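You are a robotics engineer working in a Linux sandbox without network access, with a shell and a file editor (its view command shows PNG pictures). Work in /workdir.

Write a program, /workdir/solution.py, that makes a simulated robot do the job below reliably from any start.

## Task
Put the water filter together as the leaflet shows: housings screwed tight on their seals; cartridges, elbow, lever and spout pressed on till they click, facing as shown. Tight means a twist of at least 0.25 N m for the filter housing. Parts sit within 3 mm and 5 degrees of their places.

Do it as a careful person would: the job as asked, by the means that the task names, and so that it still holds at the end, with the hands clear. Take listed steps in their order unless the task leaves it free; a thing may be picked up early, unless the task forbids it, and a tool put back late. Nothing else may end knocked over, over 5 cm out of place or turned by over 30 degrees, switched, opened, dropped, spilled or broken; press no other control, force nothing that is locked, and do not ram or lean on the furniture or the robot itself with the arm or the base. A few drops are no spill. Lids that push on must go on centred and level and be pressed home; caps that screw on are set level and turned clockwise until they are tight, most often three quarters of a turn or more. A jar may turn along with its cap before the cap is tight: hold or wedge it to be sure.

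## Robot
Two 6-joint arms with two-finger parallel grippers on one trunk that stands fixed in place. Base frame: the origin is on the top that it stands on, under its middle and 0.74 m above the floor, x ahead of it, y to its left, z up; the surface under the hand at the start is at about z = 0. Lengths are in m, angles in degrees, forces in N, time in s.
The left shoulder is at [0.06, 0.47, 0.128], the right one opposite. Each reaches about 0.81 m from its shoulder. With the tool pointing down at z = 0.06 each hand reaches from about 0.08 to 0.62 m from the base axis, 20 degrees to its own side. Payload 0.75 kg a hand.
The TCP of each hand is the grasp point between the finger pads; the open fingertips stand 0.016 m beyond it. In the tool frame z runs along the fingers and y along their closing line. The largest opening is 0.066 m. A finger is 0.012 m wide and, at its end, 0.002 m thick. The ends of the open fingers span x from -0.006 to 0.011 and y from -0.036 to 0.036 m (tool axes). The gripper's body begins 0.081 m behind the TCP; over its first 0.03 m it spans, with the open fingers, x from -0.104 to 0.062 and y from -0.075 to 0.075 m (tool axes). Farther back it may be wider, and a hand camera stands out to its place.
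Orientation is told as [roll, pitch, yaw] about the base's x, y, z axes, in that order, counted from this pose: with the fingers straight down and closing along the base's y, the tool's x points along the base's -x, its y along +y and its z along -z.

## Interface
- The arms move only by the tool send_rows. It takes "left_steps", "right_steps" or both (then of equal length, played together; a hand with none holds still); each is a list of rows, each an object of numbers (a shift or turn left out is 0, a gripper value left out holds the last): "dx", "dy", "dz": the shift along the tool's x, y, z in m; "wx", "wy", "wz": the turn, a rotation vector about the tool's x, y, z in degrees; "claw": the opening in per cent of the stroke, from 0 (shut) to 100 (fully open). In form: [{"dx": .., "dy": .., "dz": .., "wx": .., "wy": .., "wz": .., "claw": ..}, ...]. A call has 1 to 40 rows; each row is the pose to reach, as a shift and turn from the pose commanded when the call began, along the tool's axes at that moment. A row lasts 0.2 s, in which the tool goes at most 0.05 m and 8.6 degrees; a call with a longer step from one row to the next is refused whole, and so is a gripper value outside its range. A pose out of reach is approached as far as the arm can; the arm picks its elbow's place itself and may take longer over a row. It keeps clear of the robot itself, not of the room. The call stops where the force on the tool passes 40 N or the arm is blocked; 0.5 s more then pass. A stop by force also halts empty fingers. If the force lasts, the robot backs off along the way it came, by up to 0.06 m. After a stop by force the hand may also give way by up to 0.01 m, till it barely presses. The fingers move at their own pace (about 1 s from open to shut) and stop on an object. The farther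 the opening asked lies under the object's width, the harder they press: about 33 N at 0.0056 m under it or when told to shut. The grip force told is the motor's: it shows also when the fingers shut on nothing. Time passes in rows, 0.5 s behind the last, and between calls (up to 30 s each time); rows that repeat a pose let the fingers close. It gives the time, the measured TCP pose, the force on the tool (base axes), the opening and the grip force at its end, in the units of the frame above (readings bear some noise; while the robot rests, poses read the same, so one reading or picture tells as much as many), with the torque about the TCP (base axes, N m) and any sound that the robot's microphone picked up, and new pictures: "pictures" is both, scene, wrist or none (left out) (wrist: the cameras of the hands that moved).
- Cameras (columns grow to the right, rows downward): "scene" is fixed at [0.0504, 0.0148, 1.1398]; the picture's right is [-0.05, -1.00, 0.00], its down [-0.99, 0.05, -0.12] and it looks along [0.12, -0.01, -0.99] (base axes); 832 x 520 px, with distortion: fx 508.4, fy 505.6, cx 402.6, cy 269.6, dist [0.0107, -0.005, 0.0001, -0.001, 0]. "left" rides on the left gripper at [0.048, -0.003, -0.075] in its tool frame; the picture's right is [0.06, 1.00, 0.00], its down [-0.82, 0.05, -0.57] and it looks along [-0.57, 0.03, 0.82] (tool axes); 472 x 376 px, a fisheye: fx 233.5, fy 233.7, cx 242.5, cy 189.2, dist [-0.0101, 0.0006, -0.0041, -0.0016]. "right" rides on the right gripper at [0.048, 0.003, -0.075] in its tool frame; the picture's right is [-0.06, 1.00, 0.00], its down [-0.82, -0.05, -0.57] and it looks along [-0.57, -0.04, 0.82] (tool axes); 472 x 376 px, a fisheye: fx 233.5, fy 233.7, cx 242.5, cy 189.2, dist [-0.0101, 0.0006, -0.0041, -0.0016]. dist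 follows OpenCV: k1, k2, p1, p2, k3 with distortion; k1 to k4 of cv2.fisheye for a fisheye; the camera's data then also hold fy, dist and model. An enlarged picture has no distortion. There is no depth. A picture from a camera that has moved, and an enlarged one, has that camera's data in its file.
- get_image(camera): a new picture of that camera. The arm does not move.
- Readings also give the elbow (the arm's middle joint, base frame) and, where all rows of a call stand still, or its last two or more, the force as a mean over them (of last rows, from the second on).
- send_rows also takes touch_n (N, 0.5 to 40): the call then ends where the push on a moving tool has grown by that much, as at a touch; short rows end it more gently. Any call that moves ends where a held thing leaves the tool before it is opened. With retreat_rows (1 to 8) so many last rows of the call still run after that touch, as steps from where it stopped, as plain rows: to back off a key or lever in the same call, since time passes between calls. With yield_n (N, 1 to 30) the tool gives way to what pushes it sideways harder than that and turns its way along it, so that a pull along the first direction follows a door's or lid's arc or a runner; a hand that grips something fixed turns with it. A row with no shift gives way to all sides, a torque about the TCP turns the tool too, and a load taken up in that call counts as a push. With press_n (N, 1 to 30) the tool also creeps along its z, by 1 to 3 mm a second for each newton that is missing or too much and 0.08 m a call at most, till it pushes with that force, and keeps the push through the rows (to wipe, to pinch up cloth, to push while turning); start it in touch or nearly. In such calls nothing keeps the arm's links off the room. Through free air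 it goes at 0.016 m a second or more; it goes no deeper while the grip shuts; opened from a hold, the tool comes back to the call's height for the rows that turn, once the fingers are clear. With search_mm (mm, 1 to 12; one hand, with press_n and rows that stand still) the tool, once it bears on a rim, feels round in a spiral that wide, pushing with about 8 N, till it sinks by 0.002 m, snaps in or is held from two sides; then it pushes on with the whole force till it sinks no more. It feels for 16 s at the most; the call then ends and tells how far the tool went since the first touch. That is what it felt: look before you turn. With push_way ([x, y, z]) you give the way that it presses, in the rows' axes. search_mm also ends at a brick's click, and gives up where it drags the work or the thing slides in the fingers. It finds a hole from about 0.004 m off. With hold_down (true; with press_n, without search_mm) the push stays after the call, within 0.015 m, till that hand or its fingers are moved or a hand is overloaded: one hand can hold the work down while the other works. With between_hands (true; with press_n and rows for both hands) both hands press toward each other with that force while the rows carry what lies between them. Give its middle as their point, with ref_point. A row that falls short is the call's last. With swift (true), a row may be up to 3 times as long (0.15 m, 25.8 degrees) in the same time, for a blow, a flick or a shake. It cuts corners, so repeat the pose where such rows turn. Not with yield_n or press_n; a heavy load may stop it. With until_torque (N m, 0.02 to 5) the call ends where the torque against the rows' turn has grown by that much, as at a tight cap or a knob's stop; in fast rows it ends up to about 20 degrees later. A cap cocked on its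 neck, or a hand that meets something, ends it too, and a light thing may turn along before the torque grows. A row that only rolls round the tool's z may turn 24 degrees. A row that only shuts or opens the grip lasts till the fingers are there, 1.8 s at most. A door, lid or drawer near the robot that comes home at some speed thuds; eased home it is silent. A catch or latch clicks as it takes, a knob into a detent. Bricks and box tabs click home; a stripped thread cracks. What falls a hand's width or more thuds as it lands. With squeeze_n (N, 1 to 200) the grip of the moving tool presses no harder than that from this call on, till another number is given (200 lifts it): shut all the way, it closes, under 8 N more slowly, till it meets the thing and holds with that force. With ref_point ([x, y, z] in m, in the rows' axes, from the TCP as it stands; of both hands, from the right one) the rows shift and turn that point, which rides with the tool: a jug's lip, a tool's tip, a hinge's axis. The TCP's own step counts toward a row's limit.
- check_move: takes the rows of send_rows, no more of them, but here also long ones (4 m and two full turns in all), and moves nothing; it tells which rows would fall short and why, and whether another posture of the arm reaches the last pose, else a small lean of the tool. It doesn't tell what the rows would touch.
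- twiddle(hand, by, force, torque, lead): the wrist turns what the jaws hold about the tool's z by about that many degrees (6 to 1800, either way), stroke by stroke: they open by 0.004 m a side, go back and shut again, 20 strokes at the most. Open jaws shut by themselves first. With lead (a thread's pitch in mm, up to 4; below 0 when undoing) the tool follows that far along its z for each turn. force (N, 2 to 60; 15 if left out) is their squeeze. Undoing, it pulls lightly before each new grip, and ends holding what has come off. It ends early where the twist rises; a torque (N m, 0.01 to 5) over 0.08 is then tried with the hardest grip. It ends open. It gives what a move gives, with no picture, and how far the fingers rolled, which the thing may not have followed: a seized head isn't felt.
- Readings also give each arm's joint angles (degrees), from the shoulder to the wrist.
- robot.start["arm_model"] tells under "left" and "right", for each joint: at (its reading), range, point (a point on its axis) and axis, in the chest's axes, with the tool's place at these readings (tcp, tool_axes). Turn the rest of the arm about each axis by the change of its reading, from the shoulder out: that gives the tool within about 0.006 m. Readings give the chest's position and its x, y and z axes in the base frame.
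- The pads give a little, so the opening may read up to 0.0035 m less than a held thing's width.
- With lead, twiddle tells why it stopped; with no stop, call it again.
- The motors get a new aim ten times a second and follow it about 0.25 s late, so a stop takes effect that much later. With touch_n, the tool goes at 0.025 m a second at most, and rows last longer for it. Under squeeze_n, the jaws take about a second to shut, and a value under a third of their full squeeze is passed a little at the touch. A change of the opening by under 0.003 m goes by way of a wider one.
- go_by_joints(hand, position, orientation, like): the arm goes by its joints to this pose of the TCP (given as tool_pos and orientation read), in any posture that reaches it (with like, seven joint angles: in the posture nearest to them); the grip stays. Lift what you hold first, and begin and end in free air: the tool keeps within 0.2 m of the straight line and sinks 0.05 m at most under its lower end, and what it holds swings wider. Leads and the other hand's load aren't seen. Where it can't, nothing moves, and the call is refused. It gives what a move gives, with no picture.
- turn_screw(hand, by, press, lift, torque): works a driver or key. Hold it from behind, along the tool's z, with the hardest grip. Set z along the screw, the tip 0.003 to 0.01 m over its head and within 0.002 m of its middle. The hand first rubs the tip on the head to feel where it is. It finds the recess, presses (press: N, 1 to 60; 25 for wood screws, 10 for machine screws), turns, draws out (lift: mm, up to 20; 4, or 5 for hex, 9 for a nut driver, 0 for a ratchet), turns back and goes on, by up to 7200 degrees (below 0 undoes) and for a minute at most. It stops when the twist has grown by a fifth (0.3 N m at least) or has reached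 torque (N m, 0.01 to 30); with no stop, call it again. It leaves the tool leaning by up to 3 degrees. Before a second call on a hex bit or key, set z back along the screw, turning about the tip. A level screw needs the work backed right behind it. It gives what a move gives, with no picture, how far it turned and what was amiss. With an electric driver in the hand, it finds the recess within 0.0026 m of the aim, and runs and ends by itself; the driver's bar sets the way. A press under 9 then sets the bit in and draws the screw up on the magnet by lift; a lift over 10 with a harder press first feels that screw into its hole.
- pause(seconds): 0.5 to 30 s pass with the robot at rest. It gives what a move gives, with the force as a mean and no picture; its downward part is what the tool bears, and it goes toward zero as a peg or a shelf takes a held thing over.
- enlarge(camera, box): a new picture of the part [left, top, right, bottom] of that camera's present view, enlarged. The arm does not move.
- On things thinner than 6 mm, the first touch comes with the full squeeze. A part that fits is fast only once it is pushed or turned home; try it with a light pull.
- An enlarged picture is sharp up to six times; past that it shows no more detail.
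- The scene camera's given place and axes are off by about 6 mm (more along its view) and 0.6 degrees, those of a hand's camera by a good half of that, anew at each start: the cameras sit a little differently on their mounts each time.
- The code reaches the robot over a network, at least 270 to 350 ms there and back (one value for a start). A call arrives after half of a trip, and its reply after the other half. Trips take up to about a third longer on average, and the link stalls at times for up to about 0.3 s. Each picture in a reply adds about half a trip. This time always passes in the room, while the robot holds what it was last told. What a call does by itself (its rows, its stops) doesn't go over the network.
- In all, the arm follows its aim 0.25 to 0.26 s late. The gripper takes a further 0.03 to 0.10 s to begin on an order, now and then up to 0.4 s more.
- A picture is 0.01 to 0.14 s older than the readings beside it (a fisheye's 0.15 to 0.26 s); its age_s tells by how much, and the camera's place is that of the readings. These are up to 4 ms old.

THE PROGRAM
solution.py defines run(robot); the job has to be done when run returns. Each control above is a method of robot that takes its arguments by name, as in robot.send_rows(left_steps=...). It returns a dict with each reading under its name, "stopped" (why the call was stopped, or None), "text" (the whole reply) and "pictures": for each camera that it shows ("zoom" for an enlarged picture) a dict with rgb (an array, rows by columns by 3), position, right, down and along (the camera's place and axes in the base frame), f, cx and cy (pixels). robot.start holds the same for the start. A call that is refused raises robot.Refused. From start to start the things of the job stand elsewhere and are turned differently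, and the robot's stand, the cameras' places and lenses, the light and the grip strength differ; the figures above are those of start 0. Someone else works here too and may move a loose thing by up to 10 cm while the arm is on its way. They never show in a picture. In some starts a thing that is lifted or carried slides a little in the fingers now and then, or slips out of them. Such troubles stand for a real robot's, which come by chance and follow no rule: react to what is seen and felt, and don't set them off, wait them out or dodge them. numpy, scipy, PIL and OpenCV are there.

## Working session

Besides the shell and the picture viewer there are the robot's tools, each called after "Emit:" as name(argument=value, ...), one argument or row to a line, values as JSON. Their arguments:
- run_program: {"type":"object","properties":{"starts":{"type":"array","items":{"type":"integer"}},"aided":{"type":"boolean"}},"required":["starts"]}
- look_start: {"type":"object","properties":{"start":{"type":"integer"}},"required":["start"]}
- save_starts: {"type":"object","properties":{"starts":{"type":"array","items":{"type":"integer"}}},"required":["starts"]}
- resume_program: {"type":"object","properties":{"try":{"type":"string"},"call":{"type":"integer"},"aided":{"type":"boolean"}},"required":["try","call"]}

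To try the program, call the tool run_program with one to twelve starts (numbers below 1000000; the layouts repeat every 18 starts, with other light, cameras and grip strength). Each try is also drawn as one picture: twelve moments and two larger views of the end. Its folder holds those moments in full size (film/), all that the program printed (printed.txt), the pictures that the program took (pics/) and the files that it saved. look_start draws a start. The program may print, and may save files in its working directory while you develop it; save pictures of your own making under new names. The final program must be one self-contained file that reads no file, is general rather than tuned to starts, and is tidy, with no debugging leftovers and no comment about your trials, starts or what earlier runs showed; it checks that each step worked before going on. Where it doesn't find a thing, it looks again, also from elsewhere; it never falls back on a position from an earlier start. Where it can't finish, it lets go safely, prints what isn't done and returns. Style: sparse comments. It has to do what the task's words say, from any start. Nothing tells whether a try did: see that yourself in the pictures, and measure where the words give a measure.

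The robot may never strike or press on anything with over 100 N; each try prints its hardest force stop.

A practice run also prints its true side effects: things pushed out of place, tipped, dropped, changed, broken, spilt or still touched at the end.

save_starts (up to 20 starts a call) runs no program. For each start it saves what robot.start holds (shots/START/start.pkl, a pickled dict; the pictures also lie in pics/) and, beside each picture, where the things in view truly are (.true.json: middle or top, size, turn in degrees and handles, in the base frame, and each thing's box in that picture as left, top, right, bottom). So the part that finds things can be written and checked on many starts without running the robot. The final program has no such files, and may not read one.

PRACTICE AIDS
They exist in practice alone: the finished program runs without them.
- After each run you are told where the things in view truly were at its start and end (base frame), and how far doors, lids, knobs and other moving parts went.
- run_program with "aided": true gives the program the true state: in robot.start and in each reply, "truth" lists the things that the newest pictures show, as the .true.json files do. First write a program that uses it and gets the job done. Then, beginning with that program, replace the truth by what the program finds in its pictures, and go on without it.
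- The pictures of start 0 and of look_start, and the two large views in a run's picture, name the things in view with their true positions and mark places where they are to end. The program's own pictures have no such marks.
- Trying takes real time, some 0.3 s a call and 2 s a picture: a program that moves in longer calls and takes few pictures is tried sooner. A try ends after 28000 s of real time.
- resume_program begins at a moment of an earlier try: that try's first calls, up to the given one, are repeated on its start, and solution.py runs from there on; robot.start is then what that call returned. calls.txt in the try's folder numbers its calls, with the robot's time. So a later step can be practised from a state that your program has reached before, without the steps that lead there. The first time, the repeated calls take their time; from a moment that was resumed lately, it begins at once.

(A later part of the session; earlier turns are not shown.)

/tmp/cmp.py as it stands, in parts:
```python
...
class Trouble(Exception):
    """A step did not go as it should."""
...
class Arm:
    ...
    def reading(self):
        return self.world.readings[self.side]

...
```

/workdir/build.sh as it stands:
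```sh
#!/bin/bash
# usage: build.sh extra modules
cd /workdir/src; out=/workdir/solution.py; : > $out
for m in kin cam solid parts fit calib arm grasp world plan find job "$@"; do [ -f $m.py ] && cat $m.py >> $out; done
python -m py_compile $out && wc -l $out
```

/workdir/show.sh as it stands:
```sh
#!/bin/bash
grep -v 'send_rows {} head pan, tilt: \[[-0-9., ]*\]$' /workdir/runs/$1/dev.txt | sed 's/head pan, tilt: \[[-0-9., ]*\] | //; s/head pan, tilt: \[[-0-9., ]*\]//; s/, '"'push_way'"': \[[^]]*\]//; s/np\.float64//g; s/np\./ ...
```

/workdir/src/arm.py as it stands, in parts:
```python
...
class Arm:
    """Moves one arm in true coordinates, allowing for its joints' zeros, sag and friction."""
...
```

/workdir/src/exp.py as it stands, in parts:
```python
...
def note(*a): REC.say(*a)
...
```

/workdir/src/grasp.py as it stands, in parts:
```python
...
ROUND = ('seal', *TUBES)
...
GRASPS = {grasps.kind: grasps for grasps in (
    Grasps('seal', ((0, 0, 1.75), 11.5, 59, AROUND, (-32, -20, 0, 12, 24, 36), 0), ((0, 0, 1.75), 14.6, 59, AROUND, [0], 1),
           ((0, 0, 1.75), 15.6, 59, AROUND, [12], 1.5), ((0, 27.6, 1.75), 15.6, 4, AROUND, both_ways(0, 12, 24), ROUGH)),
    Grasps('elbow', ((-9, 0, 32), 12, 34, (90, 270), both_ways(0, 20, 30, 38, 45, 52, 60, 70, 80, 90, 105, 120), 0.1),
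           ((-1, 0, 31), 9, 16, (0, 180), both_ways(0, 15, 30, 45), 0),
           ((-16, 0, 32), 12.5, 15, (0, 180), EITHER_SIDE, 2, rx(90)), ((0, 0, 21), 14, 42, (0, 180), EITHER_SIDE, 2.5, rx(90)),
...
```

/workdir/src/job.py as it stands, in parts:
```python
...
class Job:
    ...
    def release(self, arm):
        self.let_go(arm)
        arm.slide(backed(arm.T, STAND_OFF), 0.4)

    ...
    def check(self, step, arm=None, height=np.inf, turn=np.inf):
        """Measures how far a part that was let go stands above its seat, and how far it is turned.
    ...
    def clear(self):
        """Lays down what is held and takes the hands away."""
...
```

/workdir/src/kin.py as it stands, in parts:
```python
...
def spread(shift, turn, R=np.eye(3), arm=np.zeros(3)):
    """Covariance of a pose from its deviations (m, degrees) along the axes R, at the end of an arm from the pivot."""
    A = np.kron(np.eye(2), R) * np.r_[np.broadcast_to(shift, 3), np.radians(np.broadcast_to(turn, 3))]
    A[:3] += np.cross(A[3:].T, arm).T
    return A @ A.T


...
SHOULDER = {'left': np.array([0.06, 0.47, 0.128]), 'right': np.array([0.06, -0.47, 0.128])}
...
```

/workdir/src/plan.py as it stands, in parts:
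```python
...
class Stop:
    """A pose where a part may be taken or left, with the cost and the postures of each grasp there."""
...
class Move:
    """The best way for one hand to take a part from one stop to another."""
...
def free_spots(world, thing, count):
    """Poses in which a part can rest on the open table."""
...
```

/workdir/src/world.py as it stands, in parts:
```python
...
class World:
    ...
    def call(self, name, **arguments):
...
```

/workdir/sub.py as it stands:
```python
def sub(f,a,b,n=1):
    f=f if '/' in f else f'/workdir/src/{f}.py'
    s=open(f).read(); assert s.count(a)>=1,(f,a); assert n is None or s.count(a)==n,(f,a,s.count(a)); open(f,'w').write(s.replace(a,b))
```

```bash
cd /workdir; for r in runs/023_* runs/024_*; do n=$(basename $r); ./show.sh $n | grep -A2 STROKE | grep -E 'sight (spout|elbow|lever)' | cut -c1-140 | sed "s/^/${n:9} /"; done | head -60; for r in runs/023_*; do n=$(basename $r); ./show.sh $n | grep -A1 STROKE | grep -E 'sight housing' | cut -c1-90 | sed "s/^/${n:9} /"; done | head -30
```

```text
57 [219 447s]   sight elbow 0.77 89 [1.0,0.0,-1.9] [-1.0,-0.1,0.3] est-true [-1.9,-4.6,-1.3] yaw -31.9/-31 tilt 1.1/0
57 [226 457s]   sight elbow 0.67 88 [-0.1,-0.5,-2.1] [-0.0,0.6,-0.2] est-true [-2.0,-5.0,-3.2] yaw -32.1/-31 tilt 0.9/0
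63 [655 1390s]   sight spout 0.74 296 [0.9,2.8,0.4] [3.3,-1.6,0.3] est-true [0.8,1.1,-1.8] yaw 108.8/109 tilt 3.6/0
63 [663 1402s]   sight spout 0.95 176 [0.7,-2.7,0.6] [-2.1,-0.5,-0.0] est-true [1.5,-1.6,-1.2] yaw 108.8/109 tilt 2.3/0
65 [197 400s]   sight elbow 0.94 100 [0.3,-1.5,-1.0] [0.3,-0.6,-0.0] est-true [-3.3,1.1,-0.3] yaw 24.5/24 tilt 0.8/0
65 [203 407s]   sight elbow 0.91 98 [0.2,0.2,-0.1] [-0.0,-0.0,-0.1] est-true [-3.1,1.3,-0.4] yaw 24.3/24 tilt 0.8/0
65 [217 438s]   sight elbow 0.97 130 [0.2,-1.3,0.4] [0.1,-0.7,-1.8] est-true [-2.4,2.3,0.0] yaw 146.1/146 tilt 0.4/0
65 [222 445s]   sight elbow 0.97 125 [0.1,0.3,0.1] [-0.1,-0.3,0.3] est-true [-2.3,2.5,0.1] yaw 146.5/146 tilt 0.2/0
65 [742 1462s]   sight spout 0.71 402 [-1.1,-0.4,0.8] [0.1,1.7,-0.8] est-true [-5.0,2.4,-0.6] yaw 82.6/83 tilt 3.7/2
65 [747 1468s]   sight spout 0.74 362 [0.2,1.2,-0.2] [1.0,0.7,1.1] est-true [-4.8,3.6,-0.8] yaw 83.7/83 tilt 4.6/2
67 [189 400s]   sight elbow 0.71 96 [0.8,-0.8,-1.6] [0.1,-0.4,-0.0] est-true [4.6,0.8,-1.3] yaw -36.4/-36 tilt 0.6/0
67 [195 408s]   sight elbow 0.62 91 [0.3,-0.2,-1.6] [0.1,0.8,-0.1] est-true [4.9,0.6,-2.8] yaw -36.5/-36 tilt 0.2/0
70 [228 484s]   sight elbow 0.8 98 [2.1,-0.1,-1.7] [0.2,-0.7,-0.5] est-true [5.7,-2.0,-1.4] yaw -24.7/-24 tilt 1.0/0
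70 [233 491s]   sight elbow 0.75 109 [0.3,-0.3,-0.6] [-1.7,0.8,-0.1] est-true [6.0,-2.3,-1.9] yaw -24.7/-24 tilt 1.3/0
72 [325 700s]   sight elbow 0.82 94 [1.3,1.3,-1.2] [0.6,-0.0,-0.3] est-true [-1.1,1.2,-0.6] yaw 34.8/35 tilt 0.4/0
72 [330 707s]   sight elbow 0.81 103 [-0.0,-0.2,-0.3] [0.3,0.4,-0.1] est-true [-1.2,1.0,-0.9] yaw 34.7/35 tilt 0.6/0
72 [1486 3276s]   sight spout 0.64 421 [2.8,5.5,1.4] [3.6,-1.7,0.9] est-true [1.7,5.9,0.5] yaw -56.2/-57 tilt 3.5/1
72 [1490 3282s]   sight spout 0.69 358 [-1.3,2.1,2.9] [0.1,0.7,-4.9] est-true [0.4,8.0,3.1] yaw -61.1/-57 tilt 3.4/1
72 [1502 3311s]   sight spout 0.74 399 [0.9,5.1,1.8] [4.2,-0.7,8.9] est-true [-7.4,5.6,5.8] yaw 70.6/72 tilt 3.3/3
72 [1506 3316s]   sight spout 0.75 374 [-2.3,0.6,1.5] [0.4,0.2,2.9] est-true [-9.7,6.1,7.2] yaw 73.4/72 tilt 3.7/3
72 [1622 3579s]   sight spout 0.75 362 [3.0,-1.9,-0.2] [-1.1,-0.3,-4.0] est-true [-7.8,4.7,7.0] yaw 69.5/71 tilt 2.9/2
72 [1626 3584s]   sight spout 0.73 367 [0.1,0.5,-2.2] [-0.1,-0.4,-0.7] est-true [-7.7,5.2,4.9] yaw 68.8/71 tilt 2.6/2
74 [2220 4772s]   sight spout 0.78 370 [0.9,1.6,1.5] [1.7,-1.6,-1.3] est-true [0.9,0.7,0.7] yaw -58.6/-58 tilt 4.4/3
74 [2224 4777s]   sight spout 0.78 400 [1.4,0.5,-0.4] [1.0,-2.7,0.2] est-true [2.3,1.2,0.4] yaw -58.5/-58 tilt 7.2/3
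76 [401 874s]   sight elbow 0.96 107 [0.2,-0.5,-0.4] [0.4,-0.4,-0.2] est-true [6.5,-8.2,0.1] yaw 178.5/179 tilt 0.3/0
76 [407 882s]   sight elbow 0.92 105 [0.0,-0.1,-0.2] [0.0,0.0,0.1] est-true [6.5,-8.3,-0.1] yaw 178.5/179 tilt 0.4/0
78 [561 1250s]   sight elbow 0.69 93 [0.2,0.1,-0.3] [0.2,0.0,3.1] est-true [-10.7,4.9,0.7] yaw -25.9/-26 tilt 1.3/0
78 [566 1256s]   sight elbow 0.74 90 [0.0,-0.0,-0.6] [0.0,-0.6,0.2] est-true [-10.7,4.9,0.2] yaw -25.7/-26 tilt 1.1/0
78 [753 1636s]   sight lever 0.92 217 [0.2,0.1,-0.5] [-0.0,-0.0,0.2] est-true [-10.4,4.6,-0.5] yaw -141.3/-141 tilt 4.2/5
78 [757 1641s]   sight lever 0.95 217 [-0.4,-0.1,-0.1] [0.5,0.2,0.3] est-true [-10.9,4.6,-0.6] yaw -141.0/-141 tilt 3.9/5
80 [888 1856s]   sight spout 0.73 392 [-4.0,-3.3,0.6] [1.1,1.7,1.3] est-true [-13.8,3.7,1.1] yaw 68.7/68 tilt 4.2/2
80 [892 1861s]   sight spout 0.73 369 [-0.3,0.3,-0.8] [0.1,-0.2,1.8] est-true [-14.1,4.0,0.4] yaw 70.4/68 tilt 4.1/2
82 [1307 2888s]   sight spout 0.74 398 [1.7,-0.4,1.1] [0.6,-1.8,0.6] est-true [-0.1,3.9,-0.5] yaw -82.7/-83 tilt 3.9/2
82 [1312 2895s]   sight spout 0.8 389 [-0.9,-0.2,0.3] [-0.3,0.4,-0.2] est-true [-1.0,3.7,-0.2] yaw -82.9/-83 tilt 3.5/2
17 [421 800s]   sight housing 0.98 326 [-0.1,0.0,-0.2] [0.0,0.2,-0.9] est-true [-5.2,-2.4,0.1
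17 [447 867s]   sight housing 0.96 324 [1.2,0.9,-0.5] [-0.1,0.3,0.5] est-true [-5.0,-2.7,-0.8
17 [473 930s]   sight housing 0.98 328 [1.0,1.0,-0.0] [-0.1,0.3,1.4] est-true [-5.0,-2.5,-0.1
17 [547 1062s]   sight housing 0.98 315 [-1.5,-0.9,-0.2] [0.0,0.4,0.2] est-true [-4.7,-2.6,-0
17 [573 1126s]   sight housing 0.98 313 [-2.5,-0.7,0.5] [-0.5,-0.0,0.9] est-true [-4.1,-3.0,-
17 [599 1188s]   sight housing 0.95 322 [-2.2,-0.7,0.6] [-0.4,-0.2,0.9] est-true [-3.3,-3.0,-
54 [397 786s]   sight housing 0.92 255 [-1.3,0.7,-0.2] [0.2,0.1,0.7] est-true [-2.5,0.4,0.2] 
54 [423 856s]   sight housing 0.97 253 [-2.0,0.6,-0.0] [-0.2,-0.3,0.7] est-true [-2.9,0.4,0.3
54 [451 931s]   sight housing 0.99 321 [-1.7,-0.2,-0.2] [-0.1,-0.3,1.5] est-true [-2.9,-0.5,0
54 [490 1020s]   sight housing 0.87 236 [-3.1,-21.0,2.4] [-0.3,0.4,-8.3] est-true [-2.6,0.6,-
54 [536 1117s]   sight housing 0.95 245 [4.9,0.2,-2.7] [0.2,-1.3,-1.0] est-true [-2.4,0.7,0.2
54 [567 1176s]   sight housing 0.92 230 [2.1,-4.6,0.4] [-0.1,0.6,0.9] est-true [-2.4,1.0,0.2]
54 [639 1294s]   sight housing 0.99 307 [0.4,0.4,-0.3] [-0.0,0.0,-1.5] est-true [-0.7,0.7,0.3
54 [666 1361s]   sight housing 0.98 307 [1.2,1.0,-0.1] [-0.1,0.0,0.0] est-true [-0.7,0.5,-0.5
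54 [693 1429s]   sight housing 0.99 306 [1.2,1.0,0.0] [-0.0,0.1,0.4] est-true [-0.8,0.4,0.2] 
55 [450 932s]   sight housing 0.97 321 [0.1,0.6,0.3] [-0.1,0.0,-1.1] est-true [-1.0,0.2,-0.3]
55 [474 995s]   sight housing 0.96 319 [0.8,1.4,0.2] [-0.1,0.3,-0.1] est-true [-1.0,-0.1,-0.5
55 [498 1059s]   sight housing 0.92 325 [0.9,1.5,0.1] [-0.1,0.4,0.6] est-true [-1.0,0.2,-0.2]
55 [573 1198s]   sight housing 0.87 257 [0.3,-0.3,0.7] [0.1,-0.0,2.8] est-true [-1.2,-0.9,0.1
55 [600 1278s]   sight housing 0.85 264 [0.2,0.9,0.4] [-0.1,0.1,-2.2] est-true [-1.6,-0.7,-0.
55 [625 1350s]   sight housing 0.87 262 [0.3,0.8,0.4] [-0.1,0.0,-1.0] est-true [-1.4,-0.9,0.4
57 [422 776s]   sight housing 0.86 273 [0.7,0.9,0.3] [-0.1,-0.1,3.5] est-true [-3.8,-4.2,0.2]
57 [448 846s]   sight housing 0.89 259 [-0.5,1.1,0.1] [0.1,0.1,-0.9] est-true [-4.0,-4.1,0.1]
57 [480 926s]   sight housing 0.9 259 [-0.7,0.9,0.1] [-0.0,0.1,1.3] est-true [-3.7,-4.3,0.6] 
57 [562 1073s]   sight housing 0.99 308 [-0.2,-1.4,-0.5] [-0.2,-0.1,0.7] est-true [-4.5,-6.4,
57 [585 1137s]   sight housing 0.99 310 [-1.6,-0.9,0.7] [-0.5,0.2,0.4] est-true [-4.7,-5.8,-0
57 [610 1201s]   sight housing 0.99 310 [-1.7,-1.0,0.4] [-0.5,0.2,1.0] est-true [-4.2,-5.9,-1
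63 [401 805s]   sight housing 0.99 326 [1.8,5.4,4.4] [-3.9,2.2,-1.1] est-true [-1.4,-2.7,-0.5
63 [429 890s]   sight housing 0.99 322 [-1.9,-1.1,-0.1] [0.1,-0.4,1.4] est-true [-1.2,-2.9,0.
63 [454 958s]   sight housing 0.99 319 [-1.9,-0.9,-0.1] [-0.0,-0.3,-1.0] est-true [-1.1,-2.0,
```

```bash
cd /workdir; ./show.sh 023_start68 | awk -F'[][ ]' '$2>=535 && $2<=570' | grep -vE 'review|rank|sweep|turn' | cut -c1-170;  ./show.sh 023_start54 | awk -F'[][ ]' '$2>=451 && $2<=560' | grep -vE 'review|rank|sweep' | cut -c1-170 | head -60; cat src/calib.py
```

```text
[538 1123s]   base 1.00/131 anchor 1.00/131 [0.6,0.3,0.1] [0.0,-0.0,-0.1]
[538 1123s]   check second housing ['0.89/266'] 1.2 tilt 0.4 yaw 117.4 TRUE mid [50.5,30.0,110.0] yaw -136 tilt 0
[538 1123s] STROKE right 7 -165 4.1
[542 1134s]   sight housing 0.91 251 [-1.8,-0.2,0.1] [-0.3,-0.0,-0.5] est-true [-0.6,2.6,-0.9] yaw 42.2/149 tilt 0.2/0
[546 1138s]   sight housing 0.94 280 [-0.2,0.3,0.1] [0.0,0.1,-1.8] est-true [-0.8,2.8,-0.8] yaw 40.4/149 tilt 0.4/0
[549 1145s]   width 38.7
[553 1166s]   width 38.1
[554 1170s] send_rows {'until_torque': 0.35} stopped in row 8 (right hand): the torque grew by the amount asked; the commanded pose is now the measured one
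[561 1179s]   base 0.86/184 anchor 0.86/184 [0.2,-1.5,-1.0] [-0.1,-0.0,-2.9]
[561 1179s] TROUBLE the base is not where it was
[451 931s]   sight housing 0.99 321 [-1.7,-0.2,-0.2] [-0.1,-0.3,1.5] est-true [-2.9,-0.5,0.3] yaw 109.1/-20 tilt 0.1/0
[455 936s]   sight housing 0.96 320 [0.0,-0.2,0.2] [-0.1,0.0,-0.6] est-true [-2.9,-0.7,0.5] yaw 108.5/-20 tilt 0.1/0
[457 941s]   width 39.0
[459 952s] send_rows {'until_torque': 0.35} stopped in row 17 (right hand): the torque grew by the amount asked; the commanded pose is now the measured one
[459 952s]   turn -192 True F [4,10,8] T [-0.36,0.24,-0.26] []
[460 954s]   turn -200 False F [9,16,9] T [-0.32,0.05,0.47] []
[461 956s]   turn -225 False F [5,12,2] T [-0.35,0.09,0.42] []
[461 956s]   turned -225 0.51
[466 970s]   width 39.0
[467 972s] send_rows {'until_torque': 0.35} stopped in row 4 (right hand): the torque grew by the amount asked; the commanded pose is now the measured one
[467 972s]   turn -11 True F [-4,-8,-8] T [0.34,-0.17,-0.34] []
[468 974s]   turn -19 False F [5,14,8] T [-0.3,0.13,0.63] []
[469 976s]   turn -27 False F [-4,-7,-5] T [0.22,-0.09,0.5] []
[470 980s] send_rows {'until_torque': 0.35} stopped in row 15 (right hand): the held thing left the tool; the commanded pose is now the measured one
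[470 980s] TROUBLE the housing slipped out of the fingers
[486 1012s] STROKE right 6 -150 4.0
[490 1020s]   sight housing 0.87 236 [-3.1,-21.0,2.4] [-0.3,0.4,-8.3] est-true [-2.6,0.6,-0.6] yaw -121.5/167 tilt 0.2/0
[496 1028s]   sight housing 0.89 270 [0.2,-0.4,1.0] [-0.2,-0.0,0.8] est-true [-2.4,0.2,0.3] yaw -120.7/167 tilt 0.2/0
[501 1037s]   width 38.4
[502 1039s] send_rows {'until_torque': 0.35} stopped in row 3 (right hand): the torque grew by the amount asked; the commanded pose is now the measured one
[502 1039s]   turn -1 True F [-7,-8,-9] T [0.23,-0.29,-0.29] []
[503 1041s]   turn -9 False F [13,21,0] T [-0.27,0.17,0.63] []
[504 1043s]   turn -17 False F [10,19,-5] T [-0.32,0.11,0.4] []
[505 1050s]   turn -150 False F [-4,-15,-8] T [0.4,0.07,0.49] []
[505 1050s]   turned -150 0.47
[510 1056s]   base 0.87/281 anchor 0.87/281 [-12.7,-13.4,-0.1] [-0.1,-0.0,8.1]
[510 1056s] TROUBLE the base is not where it was
[532 1101s]   inspect spout True est-true [-2.2,-0.1,-2.2] yaw -99.4/-99 tilt 2.4/2
[533 1111s] STROKE right 5 -180 4.0
[536 1117s]   sight housing 0.95 245 [4.9,0.2,-2.7] [0.2,-1.3,-1.0] est-true [-2.4,0.7,0.2] yaw 90.4/166 tilt 0.2/0
[541 1124s]   sight housing 0.92 275 [0.0,0.1,-0.5] [-0.0,0.0,0.2] est-true [-2.3,0.7,-0.3] yaw 90.5/166 tilt 0.3/0
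[543 1128s]   width 38.2
[544 1130s] send_rows {'until_torque': 0.35} stopped in row 3 (right hand): the torque grew by the amount asked; the commanded pose is now the measured one
[544 1130s]   turn -2 True F [-6,-9,-10] T [0.32,-0.07,-0.26] []
[545 1132s]   turn -10 False F [10,19,-4] T [-0.22,0.23,0.63] []
[546 1134s]   turn -18 False F [12,23,1] T [-0.41,0.27,0.82] []
[546 1134s]   turned -18 0.47
[551 1140s]   base 0.68/283 anchor 0.68/283 [-14.2,-13.5,0.3] [0.0,0.1,8.2]
[551 1140s] TROUBLE the base is not where it was


# ---- Calibration

class Reading:
    """What the motors of one arm tell."""

    def __init__(self, side, reply):
        self.side, self.width = side, reply[side + '_gripper_width']
        R = Rotation.from_euler('xyz', reply[side + '_orientation'], degrees=True).as_matrix()
        self.T = pose(R @ DOWN, reply[side + '_tool_pos'])
        q = np.radians(np.delete(reply[side + '_joint angles'], 2)) * ([-1, 1, 1, -1, 1, -1] if side == 'left' else 1)
        J, miss = jacobian(side, q, self.T[:3, 3]), gap(self.T, tool_at(side, q), self.T[:3, 3])
        weight = np.linalg.inv(spread(0.00005, 0.03))
        self.q = q + np.linalg.solve(J.T @ weight @ J + np.eye(6) / 0.002 ** 2, J.T @ weight @ miss)


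class Calibration:
    """A Kalman filter over the joints' zeros, the cameras' mounts and the place of the filter's base."""

    JOINTS = {'left': slice(0, 6), 'right': slice(6, 12)}
    MOUNTS = {'left': slice(12, 18), 'right': slice(18, 24)}
    BASE = slice(24, 27)

    def __init__(self):
        joints, mount = np.radians([1, 0.8, 0.8, 3, 2, 3]), np.r_[[0.003] * 3, np.radians([0.35] * 3)]
        self.x, self.P = np.zeros(27), np.diag(np.r_[joints, joints, mount, mount, 1, 1, 1] ** 2)

    def zeros(self, side):
        return self.x[self.JOINTS[side]]

    def tool(self, reading, x=None):
        return tool_at(reading.side, reading.q + (self.x if x is None else x)[self.JOINTS[reading.side]])

    def camera(self, view, x=None):
        x = self.x if x is None else x
        mounted = inv(view.reading.T) @ view.told
        return self.tool(view.reading, x) @ nudged(mounted, x[self.MOUNTS[view.side]], mounted[:3, 3])

    def base(self, x=None):
        px, py, yaw = (self.x if x is None else x)[self.BASE]
        return pose(spin(2, yaw), (px, py, 0))

    def put_base(self, T):
        self.x[self.BASE] = T[0, 3], T[1, 3], np.radians(heading(T[:, 0]))
        self.P[self.BASE], self.P[:, self.BASE] = 0, 0
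        self.loosen_base(0.03, 6)

    def loosen_base(self, shift, turn):
        self.P[self.BASE, self.BASE] += np.diag([shift, shift, np.radians(turn)]) ** 2

    def expect(self, view, where, model, x):
        """How a thing at where(x) should appear in a view: its pose, and that pose's change with x."""
        seen = [view.T @ inv(self.camera(view, y)) @ where(y) for y in x + np.vstack([0 * x, 1e-5 * np.eye(len(x))])]
        about = apply(seen[0], model.middle)
        return seen[0], np.stack([gap(T, seen[0], about) for T in seen[1:]], 1) * 1e5

    def learn(self, views, where, model, scatter, others=()):
        """Fits a thing that should be at where(x) in views from one place, and learns from a good fit."""
        expected, J = self.expect(views[0], where, model, self.x)
        S = J @ self.P @ J.T + scatter
        fit = Fit(views, model, expected, S, others)
        miss, fit.good = fit.miss, fit.score > 0.6 and fit.count > 40 and fit.surprise < 40
        if fit.good:
            x = self.x + self.P @ J.T @ np.linalg.solve(S, miss)
            if np.abs(x - self.x).max() > 0.005:
                expected, J = self.expect(views[0], where, model, x)
                S = J @ self.P @ J.T + scatter
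                miss = gap(fit.T, expected, apply(expected, model.middle)) + J @ (x - self.x)
            K = self.P @ J.T @ np.linalg.inv(S)
            self.x, self.P = self.x + K @ miss, self.P - K @ (S - fit.doubt) @ K.T
            fit.in_camera = inv(views[0].T) @ fit.T
            for view in views:
                view.T = self.camera(view)
        return fit
```

```bash
cd /workdir; cat > tmp/e5.py <<'E'
from sub import sub
sub('job', '''            thing.doubt = spread([0.006, 0.006, 0.002], [2, 2, 6])
''', '''            socketed = thing.seat is not None and thing.kind not in ROUND
            thing.doubt = spread(0.0015, [1.5, 1.5, 5]) if socketed else spread([0.006, 0.006, 0.002], [2, 2, 6])
''')
sub('job', '''            self.release(arm)
        raise Trouble('the %s cannot be turned round' % step.kind)''', '''            self.release(arm)
            self.check(step, arm)
        raise Trouble('the %s cannot be turned round' % step.kind)''')
E
python tmp/e5.py
cat > src/exp5.py <<'E'
DROP = {'pending': False, 'todo': None, 'rng': None, 'rough': False}
def dev_drop(arm, step):
    if DROP['rng'] is None:
        DROP['rng'] = rng = np.random.default_rng(int(abs(REC.start['left_tool_pos'][0]) * 1e4))
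        DROP['todo'] = set(rng.choice(['first seal', 'elbow', 'lever', 'sediment cartridge', 'carbon cartridge', 'first housing', 'spout'], 2, False, [0.22, 0.1, 0.25, 0.12, 0.12, 0.07, 0.12]))
    if step.name in DROP['todo']:
        DROP['todo'].remove(step.name); DROP['pending'] = True
_send = Arm.send
def _s(self, rows, **options):
    if DROP['pending'] and self.held and len(rows) > 3:
        DROP['pending'] = False; k = int(DROP['rng'].uniform(0.15, 0.9) * len(rows))
        rows = [dict(r, claw=100.0) if i >= k else r for i, r in enumerate(rows[:k + 5])]
        note('DEVDROP', self.held.kind, k); DROP['rough'] = self.held.kind
        self.world.call('send_rows', **{self.side + '_steps': rows}); self.aim = self.reading.q
        return _send(self, [{'claw': 0.0}])
    return _send(self, rows, **options)
Arm.send = _s
_first = first_move
def first_move(world, thing, goals):
    if DROP['rough'] == thing.kind:
        DROP['rough'] = False; saved = {k: v.copy() for k, v in world.spoilt.items()}
        move = _first(world, thing, goals); note('  natural plan', move and (move.side, move.row, round(move.cost, 1), GRASPS[thing.kind].rough[move.row]))
        start = Stop(world, thing, thing.T, rough=True)
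        for side in SHOULDER: start.cost[side][~GRASPS[thing.kind].rough] = np.inf
        moves = [Move(thing, start, Stop(world, thing, T, penalty=2, wary=False, rough=True)) for T in free_spots(world, thing, 25)]
        forced = min(moves, key=lambda m: m.cost)
        if forced.cost < np.inf:
            note('  forced rough', forced.row); forced.cost -= 20
            return forced
        return move
    return _first(world, thing, goals)
_do = Job.do
FAILED = []
def _d(self, step):
    if step.kind == 'housing' and any(s.kind in ('seal', 'sediment', 'carbon') and abs(s.seat[0, 3] - step.seat[0, 3]) < 0.01 for s in FAILED): return note('SKIPPED', step.name)
    try: _do(self, step)
    except Trouble as t: note('FAILED', step.name); FAILED.append(step); self.clear()
Job.do = _d
_holds = Job.holds
Job.holds = lambda self, step: step in FAILED or not step.thing or _holds(self, step)
ATTEMPTS, LIMIT = 4, 3200
E
./build.sh devlib exp exp5; cat src/fake.py
```

```text
2196 /workdir/solution.py
class FakeRobot:
    """kinematic stand-in: no pictures"""
    class Refused(Exception): pass
    def __init__(self, i):
        self.start = shot(i); self.start['truth'] = truth(i)
        self.q = {s: Reading(s, self.start).q for s in SHOULDER}; self.w = {s: 0.066 for s in SHOULDER}; self.t = 0; self.rows = 0
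    def reply(self):
        r = dict(stopped=None, text='', t=self.t)
        for s in SHOULDER:
            T = tool_at(s, self.q[s]); r[s + '_tool_pos'] = T[:3, 3]; r[s + '_orientation'] = Rotation.from_matrix(T[:3, :3] @ DOWN).as_euler('xyz', degrees=True)
            r[s + '_joint angles'] = np.insert(np.degrees(self.q[s]) * ([-1, 1, 1, -1, 1, -1] if s == 'left' else 1), 2, 0); r[s + '_gripper_width'] = self.w[s]; r[s + '_grasp_force'] = 0
        return r
    def send_rows(self, **a):
        for s in SHOULDER:
            rows = a.get(s + '_steps')
            if not rows: continue
            assert 0 < len(rows) <= 40, len(rows)
            T0 = last = tool_at(s, self.q[s]); self.t += 0.85 + 0.2 * len(rows)
            for r in rows:
                T = T0 @ pose(rot(np.radians([r.get(k, 0) for k in ('wx', 'wy', 'wz')])), [r.get(k, 0) for k in ('dx', 'dy', 'dz')])
                g = gap(T, last, last[:3, 3]); assert np.linalg.norm(g[:3]) < 0.05 and np.linalg.norm(g[3:]) < 0.15, g
                q = posture_near(s, T, self.q[s]); last = T
                if not np.isnan(q).any(): self.q[s] = q
                if 'claw' in r: self.w[s] = r['claw'] * 0.00066
        return self.reply()
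```

```bash
cd /workdir; ls; wc -l src/*; cat build.sh; cat src/exp5.py 2>/dev/null || ls src; wc solution.py
```

```text
__pycache__
build.sh
dev.py
ft.py
fv.py
mont.py
old
pics
q.py
replay.py
runs
shots
show.sh
solution.py
src
start0
sub.py
t1.py
t10.py
t2.py
t20.py
t21.py
t22.py
t23.py
t24.py
t25.py
t26.py
t27.py
t28.py
t29.py
t3.py
t30.py
t31.py
t32.py
t33.py
t34.py
t35.py
t36.py
t37.py
t38.py
t4.py
t5.py
t6.py
t7.py
t8.py
t9.py
tmp
   219 src/arm.py
    75 src/calib.py
    37 src/cam.py
    56 src/devlib.py
    31 src/exp.py
     6 src/exp1.py
     4 src/exp2.py
    22 src/exp3.py
     8 src/exp4.py
    41 src/exp5.py
    25 src/fake.py
   440 src/find.py
   149 src/fit.py
    77 src/grasp.py
   437 src/job.py
   167 src/kin.py
    86 src/parts.py
    93 src/plan.py
   101 src/solid.py
   187 src/world.py
  2261 total
#!/bin/bash
# usage: build.sh extra modules
cd /workdir/src; out=/workdir/solution.py; : > $out
for m in kin cam solid parts fit calib arm grasp world plan find job "$@"; do [ -f $m.py ] && cat $m.py >> $out; done
python -m py_compile $out && wc -l $out
DROP = {'pending': False, 'todo': None, 'rng': None, 'rough': False}
def dev_drop(arm, step):
    if DROP['rng'] is None:
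        DROP['rng'] = rng = np.random.default_rng(int(abs(REC.start['left_tool_pos'][0]) * 1e4))
        DROP['todo'] = set(rng.choice(['first seal', 'elbow', 'lever', 'sediment cartridge', 'carbon cartridge', 'first housing', 'spout'], 2, False, [0.22, 0.1, 0.25, 0.12, 0.12, 0.07, 0.12]))
    if step.name in DROP['todo']:
        DROP['todo'].remove(step.name); DROP['pending'] = True
_send = Arm.send
def _s(self, rows, **options):
    if DROP['pending'] and self.held and len(rows) > 3:
        DROP['pending'] = False; k = int(DROP['rng'].uniform(0.15, 0.9) * len(rows))
        rows = [dict(r, claw=100.0) if i >= k else r for i, r in enumerate(rows[:k + 5])]
        note('DEVDROP', self.held.kind, k); DROP['rough'] = self.held.kind
        self.world.call('send_rows', **{self.side + '_steps': rows}); self.aim = self.reading.q
        return _send(self, [{'claw': 0.0}])
    return _send(self, rows, **options)
Arm.send = _s
_first = first_move
def first_move(world, thing, goals):
    if DROP['rough'] == thing.kind:
        DROP['rough'] = False; saved = {k: v.copy() for k, v in world.spoilt.items()}
        move = _first(world, thing, goals); note('  natural plan', move and (move.side, move.row, round(move.cost, 1), GRASPS[thing.kind].rough[move.row]))
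        start = Stop(world, thing, thing.T, rough=True)
        for side in SHOULDER: start.cost[side][~GRASPS[thing.kind].rough] = np.inf
        moves = [Move(thing, start, Stop(world, thing, T, penalty=2, wary=False, rough=True)) for T in free_spots(world, thing, 25)]
        forced = min(moves, key=lambda m: m.cost)
        if forced.cost < np.inf:
            note('  forced rough', forced.row); forced.cost -= 20
            return forced
        return move
    return _first(world, thing, goals)
_do = Job.do
FAILED = []
def _d(self, step):
    if step.kind == 'housing' and any(s.kind in ('seal', 'sediment', 'carbon') and abs(s.seat[0, 3] - step.seat[0, 3]) < 0.01 for s in FAILED): return note('SKIPPED', step.name)
    try: _do(self, step)
    except Trouble as t: note('FAILED', step.name); FAILED.append(step); self.clear()
Job.do = _d
_holds = Job.holds
Job.holds = lambda self, step: step in FAILED or not step.thing or _holds(self, step)
ATTEMPTS, LIMIT = 4, 3200
  2196  14408 114635 solution.py
```

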